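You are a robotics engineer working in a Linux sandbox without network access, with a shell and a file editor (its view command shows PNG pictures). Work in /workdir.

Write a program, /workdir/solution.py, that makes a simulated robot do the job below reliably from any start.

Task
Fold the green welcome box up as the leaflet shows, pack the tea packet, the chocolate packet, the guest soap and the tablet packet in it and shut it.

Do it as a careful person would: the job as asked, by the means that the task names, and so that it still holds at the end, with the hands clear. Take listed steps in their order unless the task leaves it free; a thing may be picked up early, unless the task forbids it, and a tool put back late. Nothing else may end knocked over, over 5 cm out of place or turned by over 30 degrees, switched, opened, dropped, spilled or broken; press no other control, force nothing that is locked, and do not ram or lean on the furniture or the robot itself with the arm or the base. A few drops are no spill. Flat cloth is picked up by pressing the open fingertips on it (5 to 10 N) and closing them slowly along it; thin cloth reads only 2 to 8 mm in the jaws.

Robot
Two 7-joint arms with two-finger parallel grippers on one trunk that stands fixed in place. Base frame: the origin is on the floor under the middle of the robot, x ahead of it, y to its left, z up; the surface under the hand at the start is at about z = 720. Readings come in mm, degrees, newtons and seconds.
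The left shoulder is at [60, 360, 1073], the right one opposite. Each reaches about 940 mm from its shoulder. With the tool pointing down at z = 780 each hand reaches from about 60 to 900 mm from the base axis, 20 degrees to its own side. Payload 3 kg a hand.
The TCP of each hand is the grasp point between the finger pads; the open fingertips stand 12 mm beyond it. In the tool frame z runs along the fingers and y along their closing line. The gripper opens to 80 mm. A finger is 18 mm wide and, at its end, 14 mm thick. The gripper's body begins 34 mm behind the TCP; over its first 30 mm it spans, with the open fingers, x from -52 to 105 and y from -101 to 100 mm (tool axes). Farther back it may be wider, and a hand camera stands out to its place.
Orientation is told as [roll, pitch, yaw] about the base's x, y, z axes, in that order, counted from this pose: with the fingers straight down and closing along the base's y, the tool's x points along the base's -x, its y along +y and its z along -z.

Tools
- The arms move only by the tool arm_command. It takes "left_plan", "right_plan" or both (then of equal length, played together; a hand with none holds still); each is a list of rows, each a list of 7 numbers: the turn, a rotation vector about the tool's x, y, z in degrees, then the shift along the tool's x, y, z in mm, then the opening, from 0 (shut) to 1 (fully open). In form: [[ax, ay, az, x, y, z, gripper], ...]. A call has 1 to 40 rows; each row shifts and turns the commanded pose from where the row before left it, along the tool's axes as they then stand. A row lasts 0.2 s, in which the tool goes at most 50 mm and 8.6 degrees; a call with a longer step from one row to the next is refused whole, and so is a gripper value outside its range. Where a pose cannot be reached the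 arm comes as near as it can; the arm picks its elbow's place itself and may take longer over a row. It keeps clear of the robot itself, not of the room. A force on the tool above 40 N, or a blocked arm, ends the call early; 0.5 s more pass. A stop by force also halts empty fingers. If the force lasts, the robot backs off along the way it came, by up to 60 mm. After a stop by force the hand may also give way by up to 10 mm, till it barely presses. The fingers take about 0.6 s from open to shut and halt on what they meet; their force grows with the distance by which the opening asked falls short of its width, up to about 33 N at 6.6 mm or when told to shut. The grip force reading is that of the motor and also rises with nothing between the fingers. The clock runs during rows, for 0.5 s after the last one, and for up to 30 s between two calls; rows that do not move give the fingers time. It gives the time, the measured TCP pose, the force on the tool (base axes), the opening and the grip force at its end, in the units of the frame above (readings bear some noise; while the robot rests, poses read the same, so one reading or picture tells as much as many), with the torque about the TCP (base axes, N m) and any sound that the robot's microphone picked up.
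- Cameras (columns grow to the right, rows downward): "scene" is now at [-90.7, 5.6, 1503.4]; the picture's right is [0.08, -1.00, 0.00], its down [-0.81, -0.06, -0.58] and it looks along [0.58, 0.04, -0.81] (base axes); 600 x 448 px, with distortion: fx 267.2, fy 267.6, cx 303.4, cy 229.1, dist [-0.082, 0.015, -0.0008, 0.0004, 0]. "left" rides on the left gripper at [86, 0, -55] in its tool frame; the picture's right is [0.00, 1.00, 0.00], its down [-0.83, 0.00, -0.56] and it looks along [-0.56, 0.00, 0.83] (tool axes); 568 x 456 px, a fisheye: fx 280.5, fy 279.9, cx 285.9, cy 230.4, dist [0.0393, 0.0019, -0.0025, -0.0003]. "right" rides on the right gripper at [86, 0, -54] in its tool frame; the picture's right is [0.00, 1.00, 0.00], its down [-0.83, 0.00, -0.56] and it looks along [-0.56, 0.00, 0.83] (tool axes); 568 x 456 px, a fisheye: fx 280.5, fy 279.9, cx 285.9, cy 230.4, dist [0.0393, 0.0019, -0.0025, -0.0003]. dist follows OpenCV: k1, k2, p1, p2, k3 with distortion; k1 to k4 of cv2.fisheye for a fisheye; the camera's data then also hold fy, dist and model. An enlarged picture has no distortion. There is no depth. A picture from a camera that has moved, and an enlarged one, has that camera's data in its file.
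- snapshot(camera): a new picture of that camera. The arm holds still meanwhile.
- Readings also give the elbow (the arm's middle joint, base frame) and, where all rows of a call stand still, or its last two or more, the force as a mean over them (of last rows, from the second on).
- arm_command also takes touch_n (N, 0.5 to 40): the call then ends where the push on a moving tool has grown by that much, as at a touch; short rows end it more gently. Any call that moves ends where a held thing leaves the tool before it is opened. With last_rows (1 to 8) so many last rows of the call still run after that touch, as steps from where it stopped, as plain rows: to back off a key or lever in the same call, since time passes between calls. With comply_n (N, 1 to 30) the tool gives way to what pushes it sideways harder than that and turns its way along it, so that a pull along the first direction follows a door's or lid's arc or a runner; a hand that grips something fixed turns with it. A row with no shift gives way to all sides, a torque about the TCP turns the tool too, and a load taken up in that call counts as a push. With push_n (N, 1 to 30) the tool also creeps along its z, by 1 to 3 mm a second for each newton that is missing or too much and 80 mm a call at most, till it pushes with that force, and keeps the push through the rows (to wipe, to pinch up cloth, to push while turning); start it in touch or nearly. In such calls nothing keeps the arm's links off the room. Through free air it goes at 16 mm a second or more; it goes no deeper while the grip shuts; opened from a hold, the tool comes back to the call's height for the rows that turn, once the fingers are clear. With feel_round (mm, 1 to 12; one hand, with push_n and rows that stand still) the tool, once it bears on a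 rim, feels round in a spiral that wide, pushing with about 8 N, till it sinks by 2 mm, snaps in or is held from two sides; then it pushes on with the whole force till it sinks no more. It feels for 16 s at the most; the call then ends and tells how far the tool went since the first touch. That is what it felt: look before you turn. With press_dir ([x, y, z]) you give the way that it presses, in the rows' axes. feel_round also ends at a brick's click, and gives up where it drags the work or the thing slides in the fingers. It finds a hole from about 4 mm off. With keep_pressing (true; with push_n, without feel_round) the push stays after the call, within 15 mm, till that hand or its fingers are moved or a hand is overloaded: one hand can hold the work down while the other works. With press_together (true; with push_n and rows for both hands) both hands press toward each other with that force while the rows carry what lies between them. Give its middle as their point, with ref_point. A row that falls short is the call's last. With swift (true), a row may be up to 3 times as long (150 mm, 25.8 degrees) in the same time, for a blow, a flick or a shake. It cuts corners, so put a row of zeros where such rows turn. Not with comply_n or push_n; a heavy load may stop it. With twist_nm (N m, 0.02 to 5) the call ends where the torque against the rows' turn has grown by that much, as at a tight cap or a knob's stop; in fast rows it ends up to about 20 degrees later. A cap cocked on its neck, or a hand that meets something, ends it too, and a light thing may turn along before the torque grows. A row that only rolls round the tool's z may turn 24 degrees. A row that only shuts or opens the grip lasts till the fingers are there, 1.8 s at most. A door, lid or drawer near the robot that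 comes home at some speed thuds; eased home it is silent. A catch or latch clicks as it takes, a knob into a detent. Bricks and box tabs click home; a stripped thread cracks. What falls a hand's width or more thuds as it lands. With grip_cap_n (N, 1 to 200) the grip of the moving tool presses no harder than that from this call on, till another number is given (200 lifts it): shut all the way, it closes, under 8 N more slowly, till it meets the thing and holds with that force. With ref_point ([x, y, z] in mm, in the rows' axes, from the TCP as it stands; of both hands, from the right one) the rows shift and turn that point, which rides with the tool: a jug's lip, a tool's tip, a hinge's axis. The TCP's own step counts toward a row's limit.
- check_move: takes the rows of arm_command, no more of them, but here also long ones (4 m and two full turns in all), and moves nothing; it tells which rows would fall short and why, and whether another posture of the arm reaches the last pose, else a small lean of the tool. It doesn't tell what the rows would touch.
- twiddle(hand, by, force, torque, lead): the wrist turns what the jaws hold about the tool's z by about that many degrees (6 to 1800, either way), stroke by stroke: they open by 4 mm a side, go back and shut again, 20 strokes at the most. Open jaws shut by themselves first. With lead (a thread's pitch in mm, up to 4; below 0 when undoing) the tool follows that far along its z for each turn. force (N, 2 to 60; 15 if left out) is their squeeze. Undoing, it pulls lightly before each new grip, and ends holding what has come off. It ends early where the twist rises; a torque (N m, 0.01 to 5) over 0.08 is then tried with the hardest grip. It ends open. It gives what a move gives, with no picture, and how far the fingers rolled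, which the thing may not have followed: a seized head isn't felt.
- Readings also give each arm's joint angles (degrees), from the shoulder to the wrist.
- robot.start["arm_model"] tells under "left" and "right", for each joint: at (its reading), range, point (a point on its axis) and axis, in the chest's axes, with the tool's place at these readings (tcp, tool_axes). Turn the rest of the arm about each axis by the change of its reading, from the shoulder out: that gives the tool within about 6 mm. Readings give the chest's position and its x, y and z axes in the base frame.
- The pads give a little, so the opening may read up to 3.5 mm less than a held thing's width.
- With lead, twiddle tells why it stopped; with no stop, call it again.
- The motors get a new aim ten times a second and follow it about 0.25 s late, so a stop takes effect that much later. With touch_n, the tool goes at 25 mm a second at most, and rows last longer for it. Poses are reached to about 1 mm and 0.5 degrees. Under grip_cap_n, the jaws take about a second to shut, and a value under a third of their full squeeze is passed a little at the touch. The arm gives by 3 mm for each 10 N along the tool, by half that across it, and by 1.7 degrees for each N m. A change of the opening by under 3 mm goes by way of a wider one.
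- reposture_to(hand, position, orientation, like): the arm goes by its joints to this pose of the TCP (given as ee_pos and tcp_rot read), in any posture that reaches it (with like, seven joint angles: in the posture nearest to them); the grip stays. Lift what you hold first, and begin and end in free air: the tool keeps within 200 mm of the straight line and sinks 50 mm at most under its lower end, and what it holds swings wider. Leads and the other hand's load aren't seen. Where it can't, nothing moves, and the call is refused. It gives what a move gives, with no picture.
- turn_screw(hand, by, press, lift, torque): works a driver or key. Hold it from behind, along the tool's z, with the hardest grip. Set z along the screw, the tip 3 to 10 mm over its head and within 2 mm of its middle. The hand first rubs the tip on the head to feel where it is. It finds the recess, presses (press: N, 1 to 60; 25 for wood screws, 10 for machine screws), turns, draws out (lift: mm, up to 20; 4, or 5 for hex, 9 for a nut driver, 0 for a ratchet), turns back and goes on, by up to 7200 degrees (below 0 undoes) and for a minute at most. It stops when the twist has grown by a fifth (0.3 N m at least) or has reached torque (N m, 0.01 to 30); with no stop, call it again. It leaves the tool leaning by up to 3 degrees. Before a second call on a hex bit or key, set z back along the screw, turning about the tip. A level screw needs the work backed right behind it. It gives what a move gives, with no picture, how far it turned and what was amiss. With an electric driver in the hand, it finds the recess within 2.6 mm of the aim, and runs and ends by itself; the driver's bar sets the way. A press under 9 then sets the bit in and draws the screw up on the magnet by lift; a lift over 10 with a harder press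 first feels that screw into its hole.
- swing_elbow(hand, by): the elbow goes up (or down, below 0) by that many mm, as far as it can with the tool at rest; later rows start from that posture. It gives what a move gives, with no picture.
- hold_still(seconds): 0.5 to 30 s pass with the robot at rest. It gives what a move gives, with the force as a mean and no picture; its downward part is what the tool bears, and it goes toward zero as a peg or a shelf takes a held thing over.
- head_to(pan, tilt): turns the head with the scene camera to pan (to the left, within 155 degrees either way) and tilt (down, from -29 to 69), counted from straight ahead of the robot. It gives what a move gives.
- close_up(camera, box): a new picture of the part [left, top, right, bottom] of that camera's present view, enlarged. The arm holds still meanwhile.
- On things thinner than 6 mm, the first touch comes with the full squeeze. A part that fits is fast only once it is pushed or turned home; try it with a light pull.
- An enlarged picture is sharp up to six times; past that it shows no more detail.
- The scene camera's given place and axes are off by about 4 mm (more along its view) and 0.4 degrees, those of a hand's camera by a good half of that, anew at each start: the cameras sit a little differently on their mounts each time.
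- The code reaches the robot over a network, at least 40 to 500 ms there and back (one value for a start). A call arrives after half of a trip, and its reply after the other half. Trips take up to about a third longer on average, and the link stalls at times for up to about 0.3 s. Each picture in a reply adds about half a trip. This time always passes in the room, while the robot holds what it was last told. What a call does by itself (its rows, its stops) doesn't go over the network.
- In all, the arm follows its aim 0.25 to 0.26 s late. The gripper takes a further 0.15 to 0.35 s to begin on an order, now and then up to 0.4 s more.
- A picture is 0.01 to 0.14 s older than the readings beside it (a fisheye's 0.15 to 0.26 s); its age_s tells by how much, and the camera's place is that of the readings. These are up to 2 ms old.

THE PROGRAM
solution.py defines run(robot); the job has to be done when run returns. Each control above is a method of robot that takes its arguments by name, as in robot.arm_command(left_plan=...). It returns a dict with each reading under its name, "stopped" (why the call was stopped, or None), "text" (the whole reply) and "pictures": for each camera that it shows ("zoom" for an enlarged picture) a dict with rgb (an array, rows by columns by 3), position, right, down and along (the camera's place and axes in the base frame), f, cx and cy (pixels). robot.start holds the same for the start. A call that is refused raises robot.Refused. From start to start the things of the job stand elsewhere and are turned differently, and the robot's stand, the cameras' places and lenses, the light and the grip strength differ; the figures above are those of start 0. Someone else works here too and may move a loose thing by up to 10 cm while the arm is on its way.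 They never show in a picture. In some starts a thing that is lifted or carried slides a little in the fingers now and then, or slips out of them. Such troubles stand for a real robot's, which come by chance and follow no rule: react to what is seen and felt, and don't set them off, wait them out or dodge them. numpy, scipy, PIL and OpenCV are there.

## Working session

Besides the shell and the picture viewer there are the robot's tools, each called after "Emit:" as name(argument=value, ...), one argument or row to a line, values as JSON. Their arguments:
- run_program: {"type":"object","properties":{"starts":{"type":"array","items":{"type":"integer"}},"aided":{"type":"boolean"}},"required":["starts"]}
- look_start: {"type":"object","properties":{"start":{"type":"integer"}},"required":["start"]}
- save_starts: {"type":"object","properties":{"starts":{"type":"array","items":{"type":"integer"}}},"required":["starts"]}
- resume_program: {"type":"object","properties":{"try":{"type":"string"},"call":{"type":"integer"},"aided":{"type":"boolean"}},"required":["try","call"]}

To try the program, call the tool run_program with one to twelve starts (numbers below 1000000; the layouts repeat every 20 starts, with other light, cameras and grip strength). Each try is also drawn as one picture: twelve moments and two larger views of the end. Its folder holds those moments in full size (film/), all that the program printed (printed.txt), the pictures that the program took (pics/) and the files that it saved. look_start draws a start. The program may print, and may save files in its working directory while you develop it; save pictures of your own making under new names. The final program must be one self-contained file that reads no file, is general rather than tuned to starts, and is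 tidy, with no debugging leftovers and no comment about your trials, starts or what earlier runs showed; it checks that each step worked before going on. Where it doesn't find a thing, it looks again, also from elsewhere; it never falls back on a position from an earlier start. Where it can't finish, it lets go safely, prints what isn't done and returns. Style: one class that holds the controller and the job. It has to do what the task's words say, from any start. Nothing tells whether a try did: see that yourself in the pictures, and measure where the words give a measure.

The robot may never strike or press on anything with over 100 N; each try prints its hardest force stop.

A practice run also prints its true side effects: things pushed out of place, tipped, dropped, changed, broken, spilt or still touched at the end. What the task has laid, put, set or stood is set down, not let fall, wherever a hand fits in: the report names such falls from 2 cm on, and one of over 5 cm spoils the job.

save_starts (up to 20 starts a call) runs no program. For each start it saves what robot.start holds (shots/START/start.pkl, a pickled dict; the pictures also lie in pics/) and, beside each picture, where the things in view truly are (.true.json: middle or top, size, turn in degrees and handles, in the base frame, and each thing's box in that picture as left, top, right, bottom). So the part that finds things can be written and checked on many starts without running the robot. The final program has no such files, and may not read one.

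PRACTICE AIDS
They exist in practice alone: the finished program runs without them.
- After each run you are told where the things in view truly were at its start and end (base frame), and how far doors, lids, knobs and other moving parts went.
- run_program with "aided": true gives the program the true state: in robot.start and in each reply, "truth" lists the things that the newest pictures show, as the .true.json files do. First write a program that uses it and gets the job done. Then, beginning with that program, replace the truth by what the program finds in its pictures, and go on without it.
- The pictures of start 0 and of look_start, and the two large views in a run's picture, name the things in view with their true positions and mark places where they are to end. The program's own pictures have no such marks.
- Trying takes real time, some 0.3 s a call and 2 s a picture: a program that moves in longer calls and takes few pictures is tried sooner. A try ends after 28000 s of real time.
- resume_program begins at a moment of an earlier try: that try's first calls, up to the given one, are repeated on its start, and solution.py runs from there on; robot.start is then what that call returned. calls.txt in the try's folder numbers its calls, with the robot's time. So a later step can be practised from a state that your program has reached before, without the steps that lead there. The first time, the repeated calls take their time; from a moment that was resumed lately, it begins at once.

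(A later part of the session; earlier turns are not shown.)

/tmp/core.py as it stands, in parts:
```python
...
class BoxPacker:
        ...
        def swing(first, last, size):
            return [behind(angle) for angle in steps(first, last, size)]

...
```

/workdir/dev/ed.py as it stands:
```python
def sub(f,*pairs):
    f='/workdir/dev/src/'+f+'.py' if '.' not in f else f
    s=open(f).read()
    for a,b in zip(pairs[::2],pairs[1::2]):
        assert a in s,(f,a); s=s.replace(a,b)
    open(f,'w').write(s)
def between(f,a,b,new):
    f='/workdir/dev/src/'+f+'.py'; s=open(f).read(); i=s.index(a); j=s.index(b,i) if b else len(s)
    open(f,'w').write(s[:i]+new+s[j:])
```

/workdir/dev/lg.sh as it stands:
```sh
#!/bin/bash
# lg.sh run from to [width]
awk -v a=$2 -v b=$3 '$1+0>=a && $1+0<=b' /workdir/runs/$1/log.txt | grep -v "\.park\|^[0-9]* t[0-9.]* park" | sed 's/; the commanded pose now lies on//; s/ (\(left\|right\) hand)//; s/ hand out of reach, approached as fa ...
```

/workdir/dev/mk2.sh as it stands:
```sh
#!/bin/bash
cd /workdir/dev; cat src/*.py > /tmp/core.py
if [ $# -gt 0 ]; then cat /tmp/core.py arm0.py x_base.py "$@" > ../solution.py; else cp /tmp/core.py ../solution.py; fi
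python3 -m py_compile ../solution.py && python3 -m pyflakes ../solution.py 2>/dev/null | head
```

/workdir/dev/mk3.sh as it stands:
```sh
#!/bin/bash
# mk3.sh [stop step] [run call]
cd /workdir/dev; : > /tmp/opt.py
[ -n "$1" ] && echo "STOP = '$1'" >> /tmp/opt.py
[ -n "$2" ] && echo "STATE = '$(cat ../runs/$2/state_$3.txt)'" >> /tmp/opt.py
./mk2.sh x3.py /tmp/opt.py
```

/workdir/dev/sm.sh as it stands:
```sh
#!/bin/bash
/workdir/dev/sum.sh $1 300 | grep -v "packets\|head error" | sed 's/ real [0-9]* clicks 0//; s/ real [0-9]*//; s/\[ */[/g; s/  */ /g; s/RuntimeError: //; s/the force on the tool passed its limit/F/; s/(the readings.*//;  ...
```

```bash
cd /workdir/dev; cat src/f_packets.py src/g_walls.py
```

```text
    # ---- Handling the packets

    def holds(self, side, name):
        return -5 < self.gap(side) - PACKETS[name][1] < 4

    def finger_room(self, name, opening):
        """Whether fingers opened this much wider than a packet clear the packets beside it."""
        fingers = placed(rectangle(12, PACKETS[name][1] / 2 + opening / 2 + 16), self.packets[name])
        return not any(overlap(fingers, self.footprint(other, place))
                       for other, place in self.packets.items() if other != name)

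    def held_offset(self, side, name):
        """How far the middle of the held packet lies beyond the fingers, by its edges in the hand's camera."""
        length, _, height = PACKETS[name]
        position, axes = self.measured(side)
        picture = self.close_up(HAND[side], (160, 130, 410, 420))
        middle = int(project(picture, position)[0])
        colours = cv2.GaussianBlur(np.log(np.float32(picture["rgb"][:, middle - 40:middle + 40]) + 20), (0, 0), 2)
        edges = np.linalg.norm(np.median(np.gradient(colours, axis=0), axis=1), axis=1)
        edges = np.minimum(maximum_filter1d(edges, 15), 0.03) + 0.002
        offsets = np.arange(-30, 31)
        score = 1
        for end, depth, weight in ((1, 1 + height, 1), (1, 1, 0.5), (-1, 1, 1)):
            points = position + np.outer(end * length / 2 - offsets, axes[:, 0]) + depth * axes[:, 2]
            score *= np.interp(project(picture, points)[:, 1], np.arange(len(edges)), edges) ** weight
        return offsets[np.argmax(np.convolve(score, np.ones(3), "same") * (1 - np.abs(offsets) / 80))]

    def pick(self, name):
        """Grips a packet by the middle of its long sides and returns the hand that holds it."""
        _, width, height = PACKETS[name]
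        for _ in range(6):
            if name not in self.packets:
                self.find_packets()
            if name not in self.packets:
                break
            guess = self.packets.pop(name)
            side = LEFT if guess[1] > 0 else RIGHT
            if abs(self.aim[-side][0][1]) < 200:
                self.park(-side)
            self.sync(side)

            def over(place, tips, gap):
                return self.upright(place, tips, side * (wrap(side * place[2] + 30, 180) - 30), gap)

            self.move(side, [over(guess, 130, 80), STAY], step=49)
            score, place = match_packet(self.close_up(HAND[side], (120, 40, 450, 290)), name, guess, 100)
            if score < SURE_MATCH:
                continue
            self.packets[name] = place
            if np.linalg.norm(place[:2] - guess[:2]) > 30:
                continue
            gap = self.arrival_gap[side] = width + (16 if self.finger_room(name, 16) else 8)
            self.move(side, [over(place, height + 25, gap), over(place, height + 7, gap)])
            self.sync(side)
            if not self.move(side, [over(place, height - 11, gap)], step=5, touch_n=5):
                self.grip(side, 0, grip_cap_n=20)
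                if self.holds(side, name) and abs(self.held_offset(side, name)) < 7:
                    return side
            self.withdraw(side, gap, 90)
        raise RuntimeError(f"could not pick up the {name}")

    def carry(self, side, name, path):
        """Carries the held packet along a path, and gives up if it slips out on the way."""
        self.packets.pop(name, None)
        self.carried = side
        if self.move(side, path, step=30) or not self.holds(side, name):
            raise RuntimeError(f"the {name} slipped out of the fingers")

    def set_down(self, side, name, tips):
        """Lowers the held packet until it stands, with the fingertips about this high, and lets it go."""
        self.sync(side)
        self.shift(side, (TABLE + 12 + tips - 4 - self.aim[side][0][2]) * UP, step=4, touch_n=2.5)
        held, self.carried = self.holds(side, name), None
        self.withdraw(side, PACKETS[name][1] + 7)
        if not held:
            raise RuntimeError(f"the {name} slipped out of the fingers")

    def put_aside(self, name):
        side = self.pick(name)
        spot, height = self.free_spot(name), PACKETS[name][2]
        self.carry(side, name, [(self.aim[side][0] + 30 * UP, None, 0), self.upright(spot, height + 19, 0, 0)])
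        self.set_down(side, name, height - 11)
        self.packets[name] = spot

    def clear_table(self):
        """Puts aside the packets that lie where the box is to be folded."""
        while True:
            self.find_packets()
            crowding = [name for name, place in self.packets.items() if self.in_the_way(name, place)]
            if not crowding:
                return
            while crowding:
                name = max(crowding, key=lambda name: (self.finger_room(name, 16), abs(self.packets[name][1])))
                self.put_aside(name)
                crowding = [other for other in crowding if other != name and other in self.packets]

    def pack(self, name):
        """Sets a packet down in the box, on the hand's own side and on top of what lies there."""
        _, width, height = PACKETS[name]
        side = self.pick(name)
        half = side if len(self.stacks[side]) < 2 else -side
        floor = 3 + sum(PACKETS[below][2] for below in self.stacks[half])
        across = (58 - width / 2) * half * side

        def at(u, v, tips):
            return self.pose(side, vec(u, v, tips), lean(), 0)

        self.carry(side, name, [(self.aim[side][0] + 30 * UP, None, 0), at(-25, 290, height + 19),
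                                at(-25, 200, height + 19), at(-25, 170, height + 66)])
        along = np.clip(-2 - self.held_offset(side, name), -20, 2)
        self.carry(side, name, [at(-20, across, height + 66), at(along, across, height + 66), STAY])
        self.set_down(side, name, floor + height - 11)
        self.stacks[half].append(name)
        self.packed.append(name)
        self.move(side, [self.pose(side, vec(-25, across, 130), lean(), None)])

    # ---- Folding the walls

    def hold_down(self, side, spot, turn, posture):
        """Sets the open fingertips down on a flat panel, ready to press."""
        self.reach(side, self.pose(side, vec(*spot, 25), turn, 80, (9, 0, 12)), posture)
        self.sync(side)
        self.move(side, [self.pose(side, vec(*spot, 7), turn, 80, (9, 0, 12)), STAY], step=10)
        self.shift(side, -12 * UP, step=1, touch_n=2)

    def hold_side_panel(self, side):
        self.hold_down(side, (0, 190), lean(0, 25, -90), "side hold")

    def touch_table(self, side, pose, part):
        """Comes down from a pose just over the table until this part of the hand touches it."""
        self.settle(side, pose, step=10)
        self.sync(side)
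        if not self.shift(side, -9 * UP, step=0.8, touch_n=1.5) or self.part_at(side, part)[2] > 2:
            raise RuntimeError("the fingertip did not reach the table beside the edge")

    def lift_front(self):
        """Drags the front edge up by friction, twice, so that the crease stays a little bent."""
        part, inward = (0, 14, 12), self.toward(LEFT, (1, 0, 0))

        def drag(first, last, newtons):
            self.push(LEFT, [STAY] * 5, newtons, inward)
            start = self.aim[LEFT][0]
            self.push(LEFT, [(start + 58.5 * ((cos(first) - cos(angle)) * inward + (sin(angle) - sin(first)) * UP),
                              None, None) for angle in steps(first, last, 3)], newtons, inward)
            return start

        self.hold_down(RIGHT, (30, 0), lean(23, 0, 180), "bottom hold")
        self.reach(LEFT, self.pose(LEFT, vec(-120, 26, 25), lean(0, 0, -90), 0, part), "front edge")
        self.touch_table(LEFT, self.pose(LEFT, vec(-119, 26, 4), lean(0, 0, -90), 0, part), part)
        self.press(RIGHT, 26, -5)
        self.shift(LEFT, 2 * inward + 0.3 * UP, step=1)
        start = drag(0, 24, 10)
        for offsets in (((-7, 12),), ((-4, 1.5), (-1, 1.5))):
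            self.move(LEFT, [(start + u * inward + z * UP, None, None) for u, z in offsets] + [STAY], step=8)
            self.sync(LEFT)
        drag(7, 45, 8)
        self.move(LEFT, [(start - 11 * inward + 22 * UP, None, None), (start - 11 * inward + 70 * UP, None, None)],
                  step=15)
        self.withdraw(RIGHT, distance=30)

    def fold_front(self):
        """Pushes the front wall well past upright, for it springs back."""
        def behind(angle, clearance=0):
            tilt = np.interp(angle, (15, 60, 120, 170), (0, 25, 25, 10))
            radius, overlap_z = (45, 0) if angle > 90 - tilt else (58.5, 13.5)
            u = -56.5 - radius * cos(angle) - 1.5 * sin(angle) + overlap_z * sin(tilt) - clearance
            z = 1.5 + radius * sin(angle) - 1.5 * cos(angle) - overlap_z * cos(tilt)
            return self.pose(LEFT, vec(u, -40, max(z, 3)), lean(-tilt), 0, (-9, 0, 12))

        angle = self.bends["front"]
        self.hold_side_panel(RIGHT)
        self.reach(LEFT, behind(angle + 15, 25), "front push")
        self.settle(LEFT, behind(angle - 2, 5), step=10)
        self.press(RIGHT, 24, -2)
        self.move(LEFT, [behind(angle) for angle in steps(angle - 2, 137, 6)], step=8)
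        self.wait(4)
        self.move(LEFT, [behind(angle) for angle in steps(137, 66, 11)] + [behind(66, 30)], step=10)
        self.withdraw(RIGHT, distance=30)

    def lift_edge(self, side, edge, inward, yaw, gap, posture, hold, newtons, height, twists):
        """Drags a flat edge up with one fingertip, then hands it over to the other, lower one.

        Returns the hand's turn for a roll and a twist, the part that now bears the edge, and the roll."""
        lateral, half = spin("z", yaw)[:, 1], gap / 2 + 14
        face = -9 * np.sign(inward @ spin("z", yaw)[:, 0])
        first, second = (face, half, 12), (face, -half, 12)
        roll = np.degrees(np.arcsin((height - 1.5) / (2 * half)))
        pushing = self.toward(side, inward)

        def turn(rolled, twist):
            turns = Rotation.from_rotvec([twist * np.cross(lateral, inward), rolled * np.cross(lateral, UP),
                                          np.cross(UP, inward)], degrees=True).as_matrix()
            return turns[0] @ turns[1] @ turns[2] @ spin("z", yaw)

        corner = vec(*edge, 0) + half * lateral - 4 * inward
        self.reach(side, self.pose(side, corner + 25 * UP, turn(-1.5, twists[0]), gap, first), posture)
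        self.touch_table(side, self.pose(side, corner + 4 * UP, turn(-1.5, twists[0]), gap, first), first)
        hold()
        self.shift(side, 2 * pushing + 0.3 * UP, step=1)
        self.push(side, [STAY] * 5, newtons, pushing)
        corner = self.part_at(side, first)
        self.push(side, [self.pose(side, corner + share * height * UP + 1.2 * share ** 2 * inward,
                                   turn(share * (roll + 1.5) - 1.5, twists[0]), gap, first)
                         for share in steps(0, 1, 0.25)], newtons, pushing, step=3)
        corner, between = self.part_at(side, first), turn(roll, twists[1] + 2)
        other = corner - 2 * half * between @ FINGERS_DOWN[:, 1]
        self.push(side, [self.pose(side, corner, between, gap, first),
                         self.pose(side, other, turn(roll, twists[1]), gap, second)], newtons, pushing, turn=2)
        return turn, second, roll

    def fold_back(self):
        """Raises the back wall with the lid, by the edge of the flap, and bends it well past upright."""
        def far_edge(angle):
            return chain((59, 109.5, 52.4), (angle, min(angle, 12 + angle / 7), 0.2 * min(angle, 14)))

        def behind(angle):
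            u, z, slope = far_edge(angle)
            along = UP if slope < 90 else vec(cos(slope), 0, sin(slope))
            edge = vec(u + np.interp(angle, (3, 8, 60, 80), (hinge, hinge - 1.5, hinge - 1.5, 56.5)),
                       v + np.interp(angle, (30, 60), (0, 60)), z)
            hand = turn(np.interp(angle, (35, 60), (roll, -3)), np.interp(angle, (20, 35, 70, 90), (-2, -5, -5, -2)))
            return self.pose(LEFT, edge - np.interp(angle, (3, 8, 50, 70), (10, 14, 14, 20)) * along, hand, 60, part)

        def swing(first, last, size):
            return [behind(angle) for angle in steps(first, last, size)]

        self.hold_side_panel(RIGHT)
        turn, part, roll = self.lift_edge(LEFT, (277.4, -22), vec(-1, 0, 0), 0, 60, "flap edge",
                                          lambda: self.press(RIGHT, 27, 2), 2.8, 24, (2.5, -2))
        u, v, _ = self.part_at(LEFT, part)
        hinge = u - far_edge(3.4)[0]
        self.move(LEFT, swing(3.4, 12, 1) + swing(12, 35, 2), step=15)
        self.move(LEFT, swing(35, 139, 4), step=15)
        self.wait(5)
        self.move(LEFT, swing(139, 58, 6), step=30)
        self.shift(LEFT, 50 * UP)
        self.withdraw(RIGHT, distance=30)

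    def front_pose(self, side, grip, angle, radius, gap, v=None):
        """The fingers astride the front wall as it stands at an angle, their tips this far from its crease."""
        usual_v, out, yaw = GRIPS[grip]
        point = vec(-56.5 - radius * cos(angle), usual_v if v is None else v, 1.5 + radius * sin(angle))
        return self.pose(side, point, lean(angle - 90, out, yaw), gap)

    def pinch_front(self, side, grip, angle, radius):
        self.reach(side, self.front_pose(side, grip, angle, 100, 38), grip)
        self.move(side, [self.front_pose(side, grip, angle, radius + 8, 38), STAY], step=15)
        self.sync(side)
        self.move(side, [self.front_pose(side, grip, angle, radius, 38), STAY], step=15)
        self.grip(side, 0, grip_cap_n=200)

    def slide_box(self):
        """Takes the box by its front wall to where both arms reach it well."""
        angle, radius = self.bends["front"], 44 if self.packed else 24
        grip = "leaning pinch" if self.packed else "pinch"
        self.pinch_front(RIGHT, grip, angle, radius)
        self.place = self.working_place()
        self.settle(RIGHT, self.front_pose(RIGHT, grip, angle, radius, 0), step=15, turn=4)
        self.withdraw(RIGHT, 38, 80)

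    def fold_ears(self, side):
        """Bends the back ear and then the front ear inward, each between the open fingers."""
        def fork(*points):
            return [self.pose(side, vec(*point[:3]), lean(*point[3:]), 80, (0, 40, 12)) for point in points]

        self.hold_side_panel(-side)
        self.reach(side, *fork((76, 215, 90, 0, 35, -75)), "ears")
        self.press(-side, 24)
        for path, way_out in ((BACK_EAR, BACK_EAR[:-5:-1] + BETWEEN_EARS), (FRONT_EAR, FRONT_EAR[:-4:-1] + AFTER_EARS)):
            self.move(side, fork(*path), step=14)
            self.wait(3)
            self.move(side, fork(*way_out), step=25)
            self.sync(side)
        self.withdraw(-side, distance=30)

    def raise_side(self, side):
        """Lifts a side panel by its edge and folds its outer wall up against the ears."""
        self.pinch_front(-side, "pinch", 70, 24)
        _, part, roll = self.lift_edge(side, (-11, 219.2), vec(0, -1, 0), -90, 22, "side edge",
                                       lambda: self.press(-side, 14), 5, 15, (8, 2))
        u, v, z = self.part_at(side, part)
        first, radius = np.degrees(np.arctan2(15.5, v - 98.3)), np.hypot(15.5, v - 98.3)

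        def behind(angle):
            reach = radius - np.interp(angle, (first, 25), (0, 3))
            point = vec(u, 98.3 + reach * cos(angle), reach * sin(angle) + z - 15.5)
            return self.pose(side, point, lean(-np.interp(angle, (25, 60), (roll, 22)), 0, -92), 22, part)

        self.move(side, [behind(angle) for angle in steps(first, 92, 3)], step=12)
        self.wait(3)
        self.move(side, [behind(angle) for angle in steps(92, 45, 8)], step=25)
        self.shift(side, self.toward(side, (10, 30, 30)))
        self.withdraw(-side, 38, 80)

    def brace(self, side):
        """Holds the front wall square, with the palm on the ears so that they keep the back wall up too."""
        def astride(angle, radius, gap, v):
            return self.front_pose(side, "inward pinch", angle, radius, gap, v)

        def behind_lid(u, z, v=50):
            return self.pose(-side, vec(u, v, z), lean(), 0)

        self.reach(side, astride(76, 115, 36, 75), "inward pinch")
        self.settle(side, astride(76, 26, 36, 68), step=15)
        self.grip(side, 7)
        self.move(side, [astride(76, 21, 7, 70), astride(76, 21, 7, 76), STAY], step=2)
        self.move(side, [astride(76, 21, 7, 74.5), astride(76, 10, 7, 74.5)], step=1, touch_n=2)
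        self.grip(side, 0, grip_cap_n=200)
        u, v, z = self.part_at(side)
        radius = np.hypot(u + 56.5, z - 1.5)
        self.move(side, [astride(84, radius, 0, v), STAY], step=3, turn=4)
        self.reach(-side, behind_lid(60, 260, 200), "lid push")
        self.move(-side, [behind_lid(160, 260), behind_lid(160, 190)])
        self.move(-side, [behind_lid(52, 195), STAY], step=15)
        self.move(side, [astride(93.5, radius, 0, v), STAY, STAY], step=3, turn=3)
        self.press(side, 14)
        self.move(-side, [behind_lid(100, 195)], step=8)
        self.move(-side, [behind_lid(110, 260), behind_lid(0, 260, 200)])

    def roll_side(self, side):
        """Rolls the inner wall over the ears and down into the box, until its tabs click home."""
        def on_inner_wall(bends, radius):
            v, z, slope = chain((59.1, 6.75, radius), bends)
            return vec(-10, 98.3 + v + 1.5 * sin(slope), 1.5 + z - 1.5 * cos(slope))

        def pushing(bends, radius):
            point = on_inner_wall(bends, radius)
            if sum(bends) < 70:
                point = on_inner_wall(bends, 55) - (55 - radius) * vec(0, sin(20), cos(20))
            return self.pose(side, point, lean(0, 20), 52, (0, -40, 12))

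        def hooking(bends, radius, out):
            point = on_inner_wall(bends, radius)
            gap = (99.8 - point[1]) / cos(out)
            return self.pose(side, point, lean(0, out), gap, (0, -gap / 2, 12))

        def squeezing(width, z, out, gap):
            return self.pose(side, vec(-10, 99.8, z), lean(0, out), gap, (0, width / 2, 12))

        if -side in self.locked:
            self.pinch_front(-side, "leaning pinch", 90, 32)
            self.press(-side, 14)
        else:
            self.brace(-side)
        angle = min(self.bends["outer", side], 50)
        position, axes, gap = start = pushing((angle - 8, 0, 0), 43)
        self.reach(side, (position + self.toward(side, (0, 15, 30)), axes, gap), "roll")
        self.move(side, [start], step=15)
        self.sync(side)
        self.move(side, [pushing(bends, 43) for bends in ((angle + 10, 4, 4), (65, 8, 8), (80, 10, 10), (92, 12, 12),
                                                          (92, 30, 15))]
                  + [pushing((92, 45, 18), 47), hooking((90, 60, 20), 39, 20), STAY], step=10)
        self.move(side, [hooking((90, 70, 30), 41, 17), hooking((90, 80, 40), 42, 10), hooking((90, 88, 50), 42, 3),
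                         STAY], step=10)
        self.clicks = 0
        self.move(side, [squeezing(31, 22, 0, 31), STAY, squeezing(24, 22, 0, 24)], step=4)
        z = 24
        for _ in range(5):
            if self.gap(side) < 11.5:
                break
            width = min(self.gap(side), 20)
            self.move(side, [squeezing(width, z, 0, 0), STAY, squeezing(width - 2, z + 1, 4, 0), STAY,
                             squeezing(width - 3, z + 1, 0, 0), STAY], step=3, turn=2)
            z = self.part_at(side)[2]
        self.sync(side)
        self.move(side, [squeezing(self.gap(side), z, 0, 0), STAY, STAY], grip_cap_n=12)
        self.push(side, [STAY] * 10, 28, -UP)
        self.push(side, [STAY] * 3, 3, -UP)
        self.withdraw(side, 48)
        self.withdraw(-side, 36, 80)
```

```bash
cd /workdir/dev; cat src/h_lid.py src/i_job.py x_base.py x3.py; ls ../runs | tail -15
```

```text
    # ---- Shutting the lid

    def hold_box(self, side):
        """Holds the packed box by its front wall, clear of the packets and of the lid's bent parts."""
        if self.bends["wing", side] < 30:
            self.pinch_front(side, "leaning pinch", 90, 44)
        else:
            self.reach(side, self.inner_finger(side, -65, 110, 80), "pinch")
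            self.move(side, [self.inner_finger(side, -48, 70, 80), self.inner_finger(side, -48, 47, 80), STAY], step=15)
            self.sync(side)
            self.move(side, [self.inner_finger(side, -47.5, 45, 18), STAY], step=8)
            self.grip(side, 0, grip_cap_n=200)
        self.press(side, 13)

    def release_box(self, side):
        if self.bends["wing", side] < 30:
            self.withdraw(side, 24, 80)
        else:
            self.withdraw(side, 18, 2)
            self.move(side, [self.inner_finger(side, -45, 47, 80), STAY, self.inner_finger(side, -45, 70, 80),
                             self.inner_finger(side, -65, 110, 80)], step=8)
            self.shift(side, self.toward(side, (0, 200, 0)))

    def inner_finger(self, side, u, z, gap):
        """The upright hand across the front wall, placed by the finger that is inside the box."""
        return self.pose(side, vec(u, 38, z), lean(0, 0, -90), gap, (0, gap / 2, 12))

    def on_open_lid(self, u, v, z):
        """A point given for an upright lid, moved with the lid as it stands."""
        return vec(u - (z - 60.5) * sin(self.bends["lid"]), v, z)

    def fold_flap(self):
        def astride(angle, gap, v=63, radius=33):
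            point = self.on_open_lid(56.5, v, 170) + radius * vec(-sin(angle), 0, cos(angle))
            return self.pose(LEFT, point, lean(-angle, 62, 90), gap)

        angle = max(self.bends["flap"], 0)
        self.hold_box(RIGHT)
        self.reach(LEFT, astride(angle, 44, 120, 50), "flap")
        self.move(LEFT, [astride(angle, 44), STAY], step=15)
        self.grip(LEFT, 0, grip_cap_n=200)
        self.move(LEFT, [astride(angle, 0) for angle in steps(angle, 95, 8)] + [STAY] * 3)
        self.move(LEFT, [astride(angle, 0) for angle in steps(95, 52, 8)]
                  + [astride(52, 32), STAY, astride(52, 32, 120, 50)], step=20)
        self.release_box(RIGHT)

    def fold_wing(self, side):
        def behind(angle, radius, turn):
            point = self.on_open_lid(56.5 - radius * sin(angle) + 1.5 * cos(angle),
                                     87 + radius * cos(angle) + 1.5 * sin(angle), 116)
            return self.pose(side, point, spin("z", turn) @ lean(0, 62, 90), 40, (9, -20 - 14 * (angle > 90 + turn), 12))

        path = [behind(*point) for point in WING]
        self.hold_box(-side)
        self.reach(side, (path[0][0] + self.toward(side, (0, 50, 20)), *path[0][1:]), "wing")
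        self.move(side, [path[0], STAY], step=15)
        self.sync(side)
        self.move(side, path[1:] + [STAY], step=10)
        self.wait(3)
        self.move(side, path[:2:-1], step=20)
        self.shift(side, self.toward(side, (0, 60, 30)))
        self.release_box(-side)

    def lower_lid(self):
        """Squeezes both wings in and swings the lid forward by them, so that they enter the box."""
        def both(*points, **options):
            def beside(side, angle, radius, v):
                point = vec(56.5 - radius * sin(angle) - 3 * cos(angle), v, 60.5 + radius * cos(angle) - 3 * sin(angle))
                turn = spin("yz", -np.interp(angle, (0, 25, 75), (0, 25, 35)), 4) @ lean(0, 55, 90)
                return self.pose(side, point, turn, 0, (9, 0, 12))
            if options.pop("reach", False):
                for side in HAND:
                    self.reach(side, beside(side, *points[0]), "lid clamp")
            else:
                self.move_both({side: [beside(side, *point) for point in points] + [STAY] for side in HAND}, **options)

        first = float(np.clip(self.bends["lid"], 0, 40))
        both((first, 100, 135), reach=True)
        both((first, 93, 104), step=15)
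        for side in HAND:
            self.sync(side)
        both((first, 93, 104), (first, 93, 84), step=4)
        both(*[(angle, np.interp(angle, (0, 2, 8, 30), (93, 91, 89.5, 88)), 84) for angle in steps(first, 70, 4)], step=8)
        self.wait(3)
        both((70, 88, 100), (62, 90, 130), step=8)

    def tuck_flap(self):
        """Bends the flap in behind the front wall and presses the lid shut, with a backstop behind the box."""
        def backstop(u, z):
            return self.pose(RIGHT, vec(u, 0, z), spin("xyz", -15, 30, 180), 80, (-9, 0, 12))

        def turned(twist):
            return spin("zxy", twist, -24, -np.interp(twist, (13, 29), (7, 0)))

        def on_flap(lid, flap):
            slope = lid + flap
            outward = vec(cos(slope), 0, sin(slope))
            point = vec(56.5 - 109.5 * sin(lid) - 31 * sin(slope), 25, 60.5 + 109.5 * cos(lid) + 31 * cos(slope))
            point += outward * (1.5 + max(0, -14 * turned(13)[:, 1] @ outward))
            return self.pose(LEFT, point, turned(13), 80, (-9, 40, 12))

        def on_lid(lid, twist, deeper=0):
            point = vec(59.5 - 109.5 * sin(lid), -45, 62 + 109.5 * cos(lid) - deeper)
            return self.pose(LEFT, point, turned(twist), 80, (0, -40, 12))

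        self.reach(RIGHT, backstop(85, 130), "backstop")
        self.move(RIGHT, [backstop(66, 44), STAY], step=20)
        self.sync(RIGHT)
        self.move(RIGHT, [backstop(58.5, 44), STAY], step=4)
        position, axes, gap = start = on_flap(41.5, 40)
        self.reach(LEFT, (position + 40 * UP, axes, gap), "tuck")
        self.move(LEFT, [start], step=10)
        for points in (((46, 52), (50, 65), (53, 80)), ((55, 92), (56, 104)), ((58, 114),), ((63, 116), (69, 114))):
            self.move(LEFT, [on_flap(*point) for point in points] + [STAY], step=6)
        self.move(LEFT, [on_lid(69, 21), STAY] + [on_lid(angle, 29) for angle in (70, 76, 83, 90)]
                  + [STAY, on_lid(90, 29, 4), STAY], step=6, turn=4)
        self.wait(4)
        self.shift(LEFT, self.toward(LEFT, (-10, 0, 80)), step=15)
        self.shift(RIGHT, self.toward(RIGHT, (15, 0, 0)), step=8)
        self.shift(RIGHT, self.toward(RIGHT, (10, 0, 100)))

    # ---- The job

    def working_place(self):
        if self.bends["back"] > STANDING:
            return vec(FOLDING_X, 0, 0)
        if self.bends["front"] > STANDING:
            return vec(max(self.flap_limit() - 12, self.table_edge + 70), 0, 0)
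        return self.starting_place()

    def out_of_place(self):
        """Whether the box lies too far from where the next step can be done."""
        x, y, yaw = self.place - self.working_place()
        if self.bends["back"] > STANDING:
            return abs(x) > 25 or abs(y) > 30 or abs(yaw) > 6
        if self.bends["front"] > STANDING:
            return not -40 < x < 12 or abs(y) > 25 or abs(yaw) > 4
        near = placed([(-128, 10), (-128, 40)], self.place)[:, 0].min()
        return (near < self.table_edge or not 350 < self.place[0] < 480 or abs(y) > 40 or abs(yaw) > 7
                or self.leaflet_room(placed(BLANK_HULL, self.place)) < 8) and self.bends["front"] < 11

    def make_room(self):
        """Clears the folding place and brings the blank or the box onto it."""
        if not self.cleared:
            self.clear_table()
            self.cleared = True
        elif self.bends["front"] > STANDING:
            self.slide_box()
        else:
            self.slide_blank()

    def steps_left(self):
        """The steps that are not yet done, in order: name, action and the bends it should leave."""
        bends, square = self.bends, dict.fromkeys(("front", "back"), 90)
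        job = [("lift the front edge", bends["front"] > 11, self.lift_front, {"front": 16}),
               ("fold the front wall", bends["front"] > STANDING, self.fold_front, {"front": 78}),
               ("fold the back wall", bends["back"] > STANDING, self.fold_back, {"back": 78, "lid": 15})]
        for side in HAND:
            ears = {(name, side): 68 for name in ("front ear", "back ear")}
            job.append((f"fold the {HAND[side]} ears", min(bends[ear] for ear in ears) > 45,
                        partial(self.fold_ears, side), ears))
        for side in HAND:
            job.append((f"raise the {HAND[side]} wall", bends["outer", side] > 22,
                        partial(self.raise_side, side), {("outer", side): 42}))
        for side in (RIGHT, LEFT):
            wall = {(name, side): 90 for name in SIDE_PANELS if name != "wing"}
            job.append((f"roll in the {HAND[side]} wall", side in self.locked,
                        partial(self.roll_side, side), {**square, **wall}))
        job += [(f"pack the {name}", name in self.packed, partial(self.pack, name), {}) for name in PACKETS]
        lowered = bends["lid"] > 30
        job.append(("fold the flap", lowered or bends["flap"] > 30, self.fold_flap, {"flap": 47}))
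        for side in HAND:
            job.append((f"fold the {HAND[side]} wing", lowered or bends["wing", side] > 55,
                        partial(self.fold_wing, side), {("wing", side): 72}))
        job.append(("lower the lid", lowered, self.lower_lid, {"lid": 42, ("wing", LEFT): 90, ("wing", RIGHT): 90}))
        job.append(("shut the lid", bends["lid"] > 84 and bends["flap"] > 80, self.tuck_flap, {"lid": 90, "flap": 90}))
        if not self.cleared or self.out_of_place() and not lowered:
            job.insert(0, ("make room", False, self.make_room, {}))
        return [(name, action, expected) for name, done, action, expected in job if not done]

    def attempt(self, name, action):
        try:
            action()
            self.park(LEFT, RIGHT)
            return True
        except (RuntimeError, self.robot.Refused) as trouble:
            print(f"Trouble while trying to {name}: {trouble}")
            self.let_go()
            return False

    def work(self):
        """Does one step after the other, looks whether it has worked, and tries it again if not."""
        if not any(self.attempt("find the blank", self.survey) for _ in range(3)):
            print("Nothing is done: the blank and the leaflet were not found.")
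            return
        tries = Counter()
        while self.steps_left():
            name, action, expected = self.steps_left()[0]
            tries[name] += 1
            if tries[name] > (3 * TRIES if name == "make room" else TRIES):
                print("Not done:", ", ".join(step[0] for step in self.steps_left()))
                return
            self.attempt(name, action)
            self.attempt("look at the box", partial(self.look_at_box, expected))
            for side in HAND:
                if self.bends["outer", side] > 82 and self.bends["top", side] + self.bends["inner", side] > 150:
                    self.locked.add(side)
            self.bends.update({name: 90.0 for name in CREASES if self.fixed(name)})
        print("The box is folded, packed and shut.")


def run(robot):
    BoxPacker(robot).work()


# ================= development only =================
import pickle, time, traceback, os
np.set_printoptions(precision=1, suppress=True, linewidth=220)
_log = open('log.txt', 'w')
def log(*a): _log.write(' '.join(map(str, a)) + '\n'); _log.flush()
class Spy:
    def __init__(s, robot):
        s.r = robot; s.start = dict(robot.start); s.Refused = robot.Refused; s.k = 0; s.truth = {}; s.n = 0; s.t = 0; s.quiet = False; s.owner = None
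        s.start.setdefault('arm_model', ARM); s.note(s.start)
    def note(s, r):
        for t in r.get('truth', []) or []: s.truth[t['name'].replace('green welcome box ', '')] = dict(t, k=s.k)
    def brief(s):
        T = {k: t for k, t in s.truth.items() if t['k'] == s.k}
        a = ' '.join(''.join(w[:2] for w in k.split()) + ':%.0f' % t['now'] for k, t in sorted(T.items()) if 'now' in t and abs(t['now']) > 2.4)
        b = T.get('green welcome box')
        return a + (' B(%.0f,%.0f,%.0f,t%.0f)' % (*b['centre'][:2], b['yaw'] + 90, b['tilt']) if b else '')
    def __getattr__(s, name):
        def call(**kw):
            s.k += 1
            st = [f.name for f in traceback.extract_stack()[:-1] if f.name not in ('move', 'move_both', 'run', '<module>', 'call', '<lambda>', 'attempt', 'work', 'shift', 'push', 'grip', 'close_up', 'settle', 'both', 'head_look', '<genexpr>', '<dictcomp>', '_run_code', '_run_module_as_main')]
            who = '.'.join(st[:1] + st[1:][-1:])
            r = getattr(s.r, name)(**kw); s.note(r)
            if name in ('snapshot', 'close_up'):
                key = 'zoom' if name == 'close_up' else kw['camera']
                o = s.owner
                pickle.dump(dict(r['pictures'][key], truth=r.get('truth'), cam=kw['camera'], who=who, reading={k: v for k, v in o.reading.items() if k not in ('pictures', 'truth')}, place=o.place, bends=dict(o.bends), error=o.head_error, packed=list(o.packed), locked=set(o.locked), packets=dict(o.packets)), open('p%03d_%s.pkl' % (s.k, kw['camera']), 'wb'))
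                log(s.k, name, kw['camera'], who)
            elif 't' in r:
                s.t = r['t']
                hs = [h for h in ('left', 'right') if h + '_plan' in kw or kw.get('hand') == h]
                out = []
                for h in hs:
                    p = np.array(r[h + '_ee_pos']); o = s.owner
                    if o is not None and o.place is not None and name == 'arm_command':
                        sd = 1 if h == 'left' else -1; R = spin('zyx', *r[h + '_tcp_rot'][::-1]) @ FINGERS_DOWN
                        p = o.axes().T @ (p + 12 * R[:, 2] - o.on_table(np.zeros(3)))
                    out.append('%s%s F%s g%.1f' % (h[0], p, np.array(r[h + '_force']).round(), r[h + '_grip_width']))
                    if name == 'reposture_to' or 'reach' in who: out.append('J%s' % np.array(r[h + '_joint angles']).round())
                    q = np.array(r[h + '_joint angles']); lim = np.array(ARM[h]['range']); m = np.minimum(q - lim[:, 0], lim[:, 1] - q)
                    if m.min() < 4: out.append('LIMIT%d' % (m.argmin() + 1))
                    if r[h + '_elbow'][1] < -440: out.append('ELBOW%.0f' % r[h + '_elbow'][1])
                extra = [l for l in r['text'].split('\n') if l and not l.startswith(('stops so', 'hardest press', 't:', 'left_', 'right_', 'chest', 'head pan', 'left joints', 'right joints')) and l != r['stopped']]
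                stop = (r['stopped'] or '').replace('the force on the tool', 'F').replace('stopped in row', 'STOP').replace('changed by as much as was asked', 'touch')[:60]
                log(s.k, 't%.1f' % r['t'], who, *out, stop, *[e[:160] for e in extra], s.brief())
            return r
        return call
def start(robot, cls=None):
    spy = Spy(robot); b = (cls or BoxPacker)(spy); spy.owner = b
    return b, spy
import zlib, base64
STATE = None; STOP = None; SKIP = (); TRIES = 3
TN = {'front': 'front wall', 'back': 'back wall', 'lid': 'lid', 'flap': 'tuck flap', 'front ear': 'front ear', 'back ear': 'back ear', 'wing': 'lid wing', 'outer': 'outer wall', 'top': 'wall top', 'inner': 'inner wall'}
KEEP = 'place bends packets packed locked cleared stacks table_edge leaflet head_error'.split()
class Done(Exception): pass
class Dev(BoxPacker):
    told = {}
    def report(s):
        spy = s.robot; T = {k: t for k, t in spy.truth.items() if t['k'] >= spy.k - 1}; out = []
        for c in CREASES:
            n = TN[c] if isinstance(c, str) else HAND[c[1]] + ' ' + TN[c[0]]; t = T.get(n, {}).get('now')
            if s.fixed(c) or abs(s.bends[c]) < 8 and abs(t or 0) < 5 or abs(s.bends[c] - s.told.get(c, 0)) < 4 and abs((t or s.bends[c]) - s.bends[c]) < 6: continue
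            s.told[c] = s.bends[c]; out.append('%s %.0f/%s' % (c if isinstance(c, str) else HAND[c[1]][0].upper() + c[0].replace(' ', '')[:6], s.bends[c], '?' if t is None else '%.0f' % t))
        t = T.get('green welcome box')
        log('==   see', s.place, 'err', None if t is None else np.r_[s.place[:2] - t['centre'][:2], wrap(s.place[2] - t['yaw'] - 90)], ', '.join(out))
    def look_at_box(s, expected=None):
        super().look_at_box(expected); s.report()
    def calibrate(s):
        super().calibrate(); s.report(); log('==   head error', s.head_error)
    def survey(s):
        if STATE:
            d = pickle.loads(zlib.decompress(base64.b64decode(STATE))); s.__dict__.update(d); s.look_at_box(); return
        super().survey(); log('==   edge %.0f' % s.table_edge, 'leaflet', s.leaflet[0], '%.1f' % np.degrees(np.arcsin(s.leaflet[1][1])))
    def find_packets(s):
        super().find_packets(); T = s.robot.truth
        log('==   packets', *['%s %s%s' % (n[:3], p.round(), '' if n not in T or np.linalg.norm(p[:2] - T[n]['centre'][:2]) < 7 else 'TRUE%s' % T[n]['centre']) for n, p in s.packets.items()])
    def held_offset(s, side, name):
        r = super().held_offset(side, name); t = s.robot.truth.get(name); p, R = s.measured(side)
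        log('     offset %.1f' % r, t and ('true %.1f' % ((p[:2] - t['centre'][:2]) @ R[:2, 0]), t['tilt'], t['k'] == s.robot.k)); return r
    def let_go(s):
        log('==   TROUBLE', traceback.format_exc().strip().split('\n')[-1][:170]); super().let_go()
    def attempt(s, name, action):
        if name not in ('look at the box', 'find the blank'):
            d = {k: getattr(s, k) for k in KEEP}
            d['head_view'] = dict(s.head_view, rgb=np.zeros_like(s.head_view['rgb']))
            d['other_green'] = ({k: v for k, v in s.other_green[0].items() if k not in ('rgb', 'green', 'counts')}, s.other_green[1])
            open('state_%d.txt' % s.robot.k, 'w').write(base64.b64encode(zlib.compress(pickle.dumps(d))).decode())
            log('== STEP', name, 'call', s.robot.k, 't%.0f' % s.robot.t, 'real %.0f' % (time.time() - T0), 'clicks', s.clicks)
            if STOP and name.startswith(STOP): raise Done()
        return super().attempt(name, action)
def run(robot):
    global T0; T0 = time.time()
    b, spy = start(robot, Dev)
    try: b.work()
    except Done: pass
    except Exception: log('== CRASH', traceback.format_exc()[-700:])
    log('== END t%.0f' % spy.t, 'real %.0f' % (time.time() - T0))
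def print(*a): log("== PRINT", " ".join(map(str, a))[:90]) if not str(a[0]).startswith("Trouble") else None
080_start8
081_start21
081_start23
081_start27
081_start30
082_start21
082_start23
082_start25
082_start27
083_start21
083_start23
083_start25
083_start27
084_start25
085_start25
```

```bash
cd /workdir/dev; python3 - <<'E'
from ed import *
sub('g_walls','swing(35, 139, 4)','swing(35, 134, 4)','swing(139, 58, 6)','swing(134, 58, 6)')
E
./mk3.sh '' 083_start25 140; ls ../runs/083_start25/state*; cat sum.sh
```

```text
../runs/083_start25/state_109.txt
../runs/083_start25/state_128.txt
../runs/083_start25/state_140.txt
../runs/083_start25/state_15.txt
../runs/083_start25/state_167.txt
../runs/083_start25/state_194.txt
../runs/083_start25/state_44.txt
../runs/083_start25/state_62.txt
../runs/083_start25/state_70.txt
../runs/083_start25/state_84.txt
#!/bin/bash
for d in /workdir/runs/$1*; do echo "#### $(basename $d)"; grep '^==' $d/log.txt | cut -c4-${2:-200}; done
```

Emit:
resume_program(
  try="083_start25",
  call=140,
  aided=true,
)

```text
start 25: the program ran to its end; ended at 570 s after 79 calls; force stops 0; side effects: none; picture: runs/086_start25/film.png
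truly, at the start (base frame, mm): green welcome box middle [442.0, 71.0, 721.0], turned -75.0 degrees; tea packet middle [597.0, 321.0, 731.0], turned -56.0 degrees; green welcome box inside top [446.0, 72.0, 723.0], turned -75.0 degrees; chocolate packet middle [723.0, 310.0, 728.0], turned 63.0 degrees; guest soap middle [610.0, -280.0, 729.0], turned 101.0 degrees; tablet packet middle [581.0, -175.0, 729.0], turned 103.0 degrees; welcome box leaflet middle [859.0, -75.0, 853.0], turned -101.0 degrees; green welcome box left back ear middle [493.0, 208.0, 721.0], turned to 0.0 degrees (shut 90.0, open 0.0); green welcome box left wall top middle [400.0, 226.0, 721.0], turned to 0.0 degrees (shut 90.0, open 0.0); green welcome box left outer wall middle [409.0, 194.0, 721.0], turned to -0.0 degrees (shut 90.0, open 0.0); green welcome box left inner wall middle [392.0, 257.0, 721.0], turned to 0.0 degrees (shut 90.0, open 0.0); green welcome box left lid wing middle [579.0, 220.0, 721.0], turned to 0.0 degrees (shut 90.0, open 0.0); green welcome box right lid wing middle [636.0, 10.0, 721.0], turned to 0.0 degrees (shut 90.0, open 0.0); green welcome box right inner wall middle [492.0, -116.0, 721.0], turned to 0.0 degrees (shut 90.0, open 0.0); green welcome box back wall middle [525.0, 93.0, 721.0], turned to -0.0 degrees (shut 90.0, open 0.0); green welcome box right back ear middle [555.0, -23.0, 721.0], turned to 0.0 degrees (shut 90.0, open 0.0)
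truly, at the end (base frame, mm): green welcome box middle [407.0, 1.0, 724.0], turned -89.0 degrees; tea packet middle [592.0, 333.0, 731.0], turned -20.0 degrees; green welcome box inside top [411.0, 1.0, 725.0], turned -89.0 degrees; chocolate packet middle [723.0, 310.0, 728.0], turned 63.0 degrees; guest soap middle [593.0, -335.0, 729.0], turned 1.0 degrees; tablet packet middle [506.0, -335.0, 729.0], turned 0.0 degrees; green welcome box right inner wall middle [410.0, -192.0, 724.0], turned to 0.3 degrees (shut 90.0, open 0.0); green welcome box left inner wall middle [404.0, 194.0, 725.0], turned to -0.0 degrees (shut 90.0, open 0.0); green welcome box right wall top middle [409.0, -160.0, 724.0], turned to -0.3 degrees (shut 90.0, open 0.0); green welcome box left wall top middle [404.0, 162.0, 725.0], turned to -0.0 degrees (shut 90.0, open 0.0); green welcome box right front ear middle [345.0, -120.0, 754.0], turned to -0.0 degrees (shut 90.0, open 0.0); green welcome box left front ear middle [342.0, 120.0, 754.0], turned to 0.0 degrees (shut 90.0, open 0.0); green welcome box left back ear middle [490.0, 122.0, 722.0], turned to 0.2 degrees (shut 90.0, open 0.0); green welcome box right outer wall middle [409.0, -127.0, 724.0], turned to 0.0 degrees (shut 90.0, open 0.0); green welcome box left outer wall middle [405.0, 129.0, 724.0], turned to 0.4 degrees (shut 90.0, open 0.0); green welcome box right back ear middle [493.0, -117.0, 722.0], turned to 0.8 degrees (shut 90.0, open 0.0)
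truly, parts that move: green welcome box left back ear turns from 90 (shut) to 0 (open) degrees: 0 at the start, 0 to 0.2 on the way, 0.2 at the end; green welcome box left wall top turns from 90 (shut) to 0 (open) degrees: 0 at the start, 0 to 0 on the way, -0 at the end; green welcome box left outer wall turns from 90 (shut) to 0 (open) degrees: -0 at the start, -0 to 0.9 on the way, 0.4 at the end; green welcome box left inner wall turns from 90 (shut) to 0 (open) degrees: 0 at the start, 0 to 0 on the way, -0 at the end; green welcome box left lid wing turns from 90 (shut) to 0 (open) degrees: 0 at the start, 0 to 0.2 on the way, 0.2 at the end; green welcome box right lid wing turns from 90 (shut) to 0 (open) degrees: 0 at the start, 0 to 0.8 on the way, 0.7 at the end; green welcome box right inner wall turns from 90 (shut) to 0 (open) degrees: 0 at the start, 0 to 2 on the way, 0.3 at the end; green welcome box back wall turns from 90 (shut) to 0 (open) degrees: -0 at the start, -0 to 2.8 on the way, 2.7 at the end
```

```bash
cd /workdir/dev; ./sm.sh 086; ./lg.sh 086_start25 1 40 170
```

```text
#### 086_start25
 see [408.5 -0.4 0.1] err [1.5 0.6 0.1] front 72/?
fold the back wall #1 t0 | see [410.2 0.5 0.4] err [3.2 0.5 0.4] lid 17/?
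fold the back wall #27 t411 | see [410.4 0.8 0.8] err [3.4 0.8 -0.2] 
fold the back wall #53 t490 | see [410.6 1.6 1. ] err [3.6 0.6 -0. ] lid 22/?, Linner 8/-0
PRINT Not done: fold the back wall, fold the left ears, fold the right ears, raise the left wall
END t569
1 close_up scene survey.look_at_box
2 reposture r[420.1 -237.7 1010.4] F[0 0 0] g37.8 J[5 -26 6 157 36 51 -104] B(407,-1,0)
3 reach r[-1.3 -181.3 29.6] F[-1 0 1] g80.1 J[15 21 11 148 90 19 -152] frwa:74 B(407,-1,0)
4 hold_down r[1.3 -182.6 9.9] F[-1 0 0] g80.1 frwa:74 B(407,-1,0)
5 hold_down r[0.8 -182.8 7.1] F[0 0 1] g80.1 STOP 5: F touch frwa:74 B(407,-1,0)
6 reposture l[559.7 189.5 1010.4] F[0 0 0] g0.0 J[38 0 -20 128 1 50 21] frwa:74 B(407,-1,0)
7 reach l[292.5 -21.7 26.5] F[0 1 0] g60.2 J[41 60 -14 73 18 47 24] B(407,-1,0)
8 touch_table l[292.5 -21.4 5.5] F[1 0 -1] g60.2 B(407,-1,0)
9 touch_table l[292.5 -21.5 5.7] F[0 0 0] g60.2 B(407,-1,0)
10 touch_table l[291.7 -22.9 1.5] F[-1 0 0] g60.2 STOP 8: F touch B(407,-1,0)
11 press r[0.8 -182.4 6.6] F[-5 -4 25] g80.1 B(407,-1,0)
12 lift_edge l[289.6 -22.3 2.1] F[0 0 0] g60.2 B(407,-1,0)
13 lift_edge l[286.9 -21.6 2.5] F[2 1 0] g60.6 B(407,-1,0)
14 lift_edge l[285.3 -20.2 14.2] F[2 0 -1] g60.1 li:3 B(407,-1,0)
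15 lift_edge l[285.4 -21.3 13.7] F[4 0 0] g60.4 B(406,-1,0)
16 t377.7 fold_back l[214.1 -12.9 161.3] F[4 -2 1] g60.5 frwa:74 li:36 riouwa:-4 tufl:5 B(405,-1,1,t1)
17 t386.1 fold_back l[-110.8 43 77.3] F[0 0 0] g60.5 frwa:74 B(405,0,1)
18 wait frwa:74 B(406,0,1)
19 t395.5 fold_back l[129.7 36.3 192.7] F[0 0 -1] g60.5 frwa:74 li:13 B(406,0,1)
20 t397.5 fold_back l[130.6 35.1 242 ] F[0 0 1] g60.5 bawa:3 frwa:74 li:13 B(406,0,1)
21 ease r[1.6 -181.3 7 ] F[-1 -1 4] g80.1 bawa:3 frwa:74 li:13 B(406,0,0)
22 withdraw r[0.9 -193.5 32.9] F[0 0 -1] g80.1 bawa:3 frwa:74 li:13 B(407,0,0,t3)
27 close_up scene look_at_box.look_at_box
28 reposture r[420.1 -236.7 1010.4] F[0 0 0] g80.1 J[8 -26 3 157 35 50 -103] B(407,0,0,t3)
29 reach r[-0.5 -180.9 27.9] F[0 0 1] g80.1 J[18 21 8 148 89 20 -152] bawa:3 frwa:74 li:13 B(407,0,0,t3)
30 hold_down r[0.2 -182.5 11.2] F[0 0 0] g80.1 bawa:3 frwa:74 li:13 B(407,0,0,t2)
31 hold_down r[-0.3 -182.7 7 ] F[0 0 0] g80.1 STOP 6: F touch bawa:3 frwa:74 li:13 B(406,0,0)
32 reposture l[559.7 190 1010.2] F[0 0 0] g60.5 J[40 0 -21 129 1 50 21] bawa:3 frwa:74 li:13 B(407,0,0)
33 reach l[291 -20.5 25.6] F[0 0 1] g60.5 J[40 60 -13 74 17 46 25] li:13 B(407,0,0)
34 touch_table l[291.9 -19.9 4.7] F[0 1 -1] g60.5 li:13 B(407,0,0)
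35 touch_table l[292.3 -21.7 5 ] F[0 0 1] g60.5 li:13 B(407,0,0)
36 touch_table l[292.6 -21.8 1.6] F[0 0 1] g60.5 STOP 8: F touch li:13 B(407,0,0)
37 press r[-0.2 -182.3 6.5] F[-5 -5 25] g80.0 li:13 B(407,0,0)
38 lift_edge l[290.4 -22 2.4] F[0 1 0] g60.5 li:13 B(407,0,0)
39 lift_edge l[288.6 -21.9 2.9] F[2 0 1] g60.5 li:14 B(407,0,1)
40 lift_edge l[284.8 -20.2 13.8] F[1 1 0] g60.5 li:14 B(407,0,1)
```

```bash
cd /workdir/dev; ./lg.sh 085_start25 10 24 170; echo; ./lg.sh 086_start25 40 48 170;  ./lg.sh 086_start25 64 73 170; ls ../runs/086_start25 ../runs/086_start25/film
```

```text
10 touch_table l[292.5 -21.9 1.3] F[0 0 0] g60.4 STOP 7: F touch B(407,-1,0)
11 press r[0.2 -182.3 6.4] F[-6 -4 24] g79.4 B(407,-1,0)
12 lift_edge l[289.8 -22.5 2.1] F[0 1 0] g60.4 B(407,-1,0)
13 lift_edge l[286.9 -21.7 2.9] F[2 0 -1] g60.4 B(407,-1,0)
14 lift_edge l[285.3 -20.3 13.9] F[2 1 0] g60.8 li:3 B(407,-1,0)
15 lift_edge l[285.3 -21.4 14.5] F[3 -1 0] g60.9 li:3 B(407,-1,0)
16 t378.6 fold_back l[212.8 -14.7 162.1] F[3 -3 2] g60.9 frwa:74 li:14 riinwa:3 riouwa:-6 tufl:5 B(405,0,1,t1)
17 t387.5 fold_back l[-78.3 40.6 128.9] F[1 1 0] g60.4 frwa:74 li:13 tufl:2 B(403,0,1)
18 t389.9 fold_back l[-117.6 40.9 58.4] F[2 1 2] g60.4 frwa:56 li:35 ribaea:-4 tufl:4 B(403,0,1)
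19 wait frwa:56 li:34 ribaea:-6 tufl:4 B(403,0,1)
20 t399.4 fold_back l[129.2 35.9 192.1] F[-1 0 0] g60.4 bawa:82 li:18 B(404,0,1)
21 t401.4 fold_back l[129.5 34.3 241.6] F[1 -1 1] g60.4 bawa:82 li:18 B(404,0,1)
22 ease r[1.1 -180.6 6.9] F[-1 0 4] g79.2 bawa:82 li:18 B(405,0,1)
23 withdraw r[0.7 -192.7 32.6] F[1 1 0] g79.2 bawa:82 li:18 B(405,0,1)

40 lift_edge l[284.8 -20.2 13.8] F[1 1 0] g60.5 li:14 B(407,0,1)
41 lift_edge l[284.1 -21.1 14.4] F[3 0 0] g60.5 li:18 B(406,0,1)
42 t458.7 fold_back l[209.8 -10.9 160.1] F[2 0 1] g60.6 frwa:74 li:43 tufl:3 B(406,0,1)
43 t467.4 fold_back l[-111.4 42.5 73.1] F[0 0 0] g60.7 frwa:74 B(406,0,1)
44 wait frwa:74 B(406,0,1)
45 t476.7 fold_back l[126.9 35.9 190.1] F[0 0 -1] g60.7 frwa:74 li:16 B(406,0,1)
46 t477.9 fold_back l[127 36.3 240.2] F[0 0 0] g60.7 bawa:3 frwa:74 li:16 B(406,0,1)
47 ease r[0.3 -181.4 6.9] F[-2 -2 4] g80.1 bawa:3 frwa:74 li:16 B(406,0,1)
48 withdraw r[0.3 -193.1 32.4] F[0 0 0] g80.1 bawa:3 frwa:74 li:16 B(407,0,1,t3)
64 lift_edge l[289.8 -21.5 1.7] F[-1 0 0] g60.7 li:16 B(407,0,1)
65 lift_edge l[288 -21.3 2.5] F[3 0 0] g60.7 li:16 B(406,0,1)
66 lift_edge l[283.9 -20.2 13.8] F[0 0 0] g60.7 li:17 B(406,0,1)
67 lift_edge l[282.8 -21 15.1] F[4 0 1] g60.7 li:20 B(406,1,1)
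68 t536.1 fold_back l[209.3 -12 158.8] F[1 -1 1] g60.5 frwa:74 li:45 B(406,1,1)
69 t544.9 fold_back l[-112.5 40.3 73.5] F[0 0 0] g60.4 frwa:74 B(406,1,1)
70 wait frwa:74 B(406,1,1)
71 t554.2 fold_back l[124.7 34.5 190.5] F[0 0 0] g60.4 frwa:74 li:17 B(406,1,1)
72 t555.5 fold_back l[124.3 34.7 241 ] F[-1 0 0] g60.4 bawa:2 frwa:74 li:17 B(406,1,1)
73 ease r[-0.3 -181.2 6.9] F[0 -1 4] g80.2 bawa:3 frwa:74 li:17 B(407,1,1)
../runs/086_start25:
calls.txt
film
film.png
log.txt
p001_scene.pkl
p027_scene.pkl
p053_scene.pkl
p079_scene.pkl
pics
printed.txt
solution.py
state_1.txt
state_27.txt
state_53.txt

../runs/086_start25/film:
00_341s.png
01_360s.png
02_386s.png
03_407s.png
04_429s.png
05_453s.png
06_453s.png
07_478s.png
08_506s.png
09_536s.png
10_565s.png
11_570s.png
```

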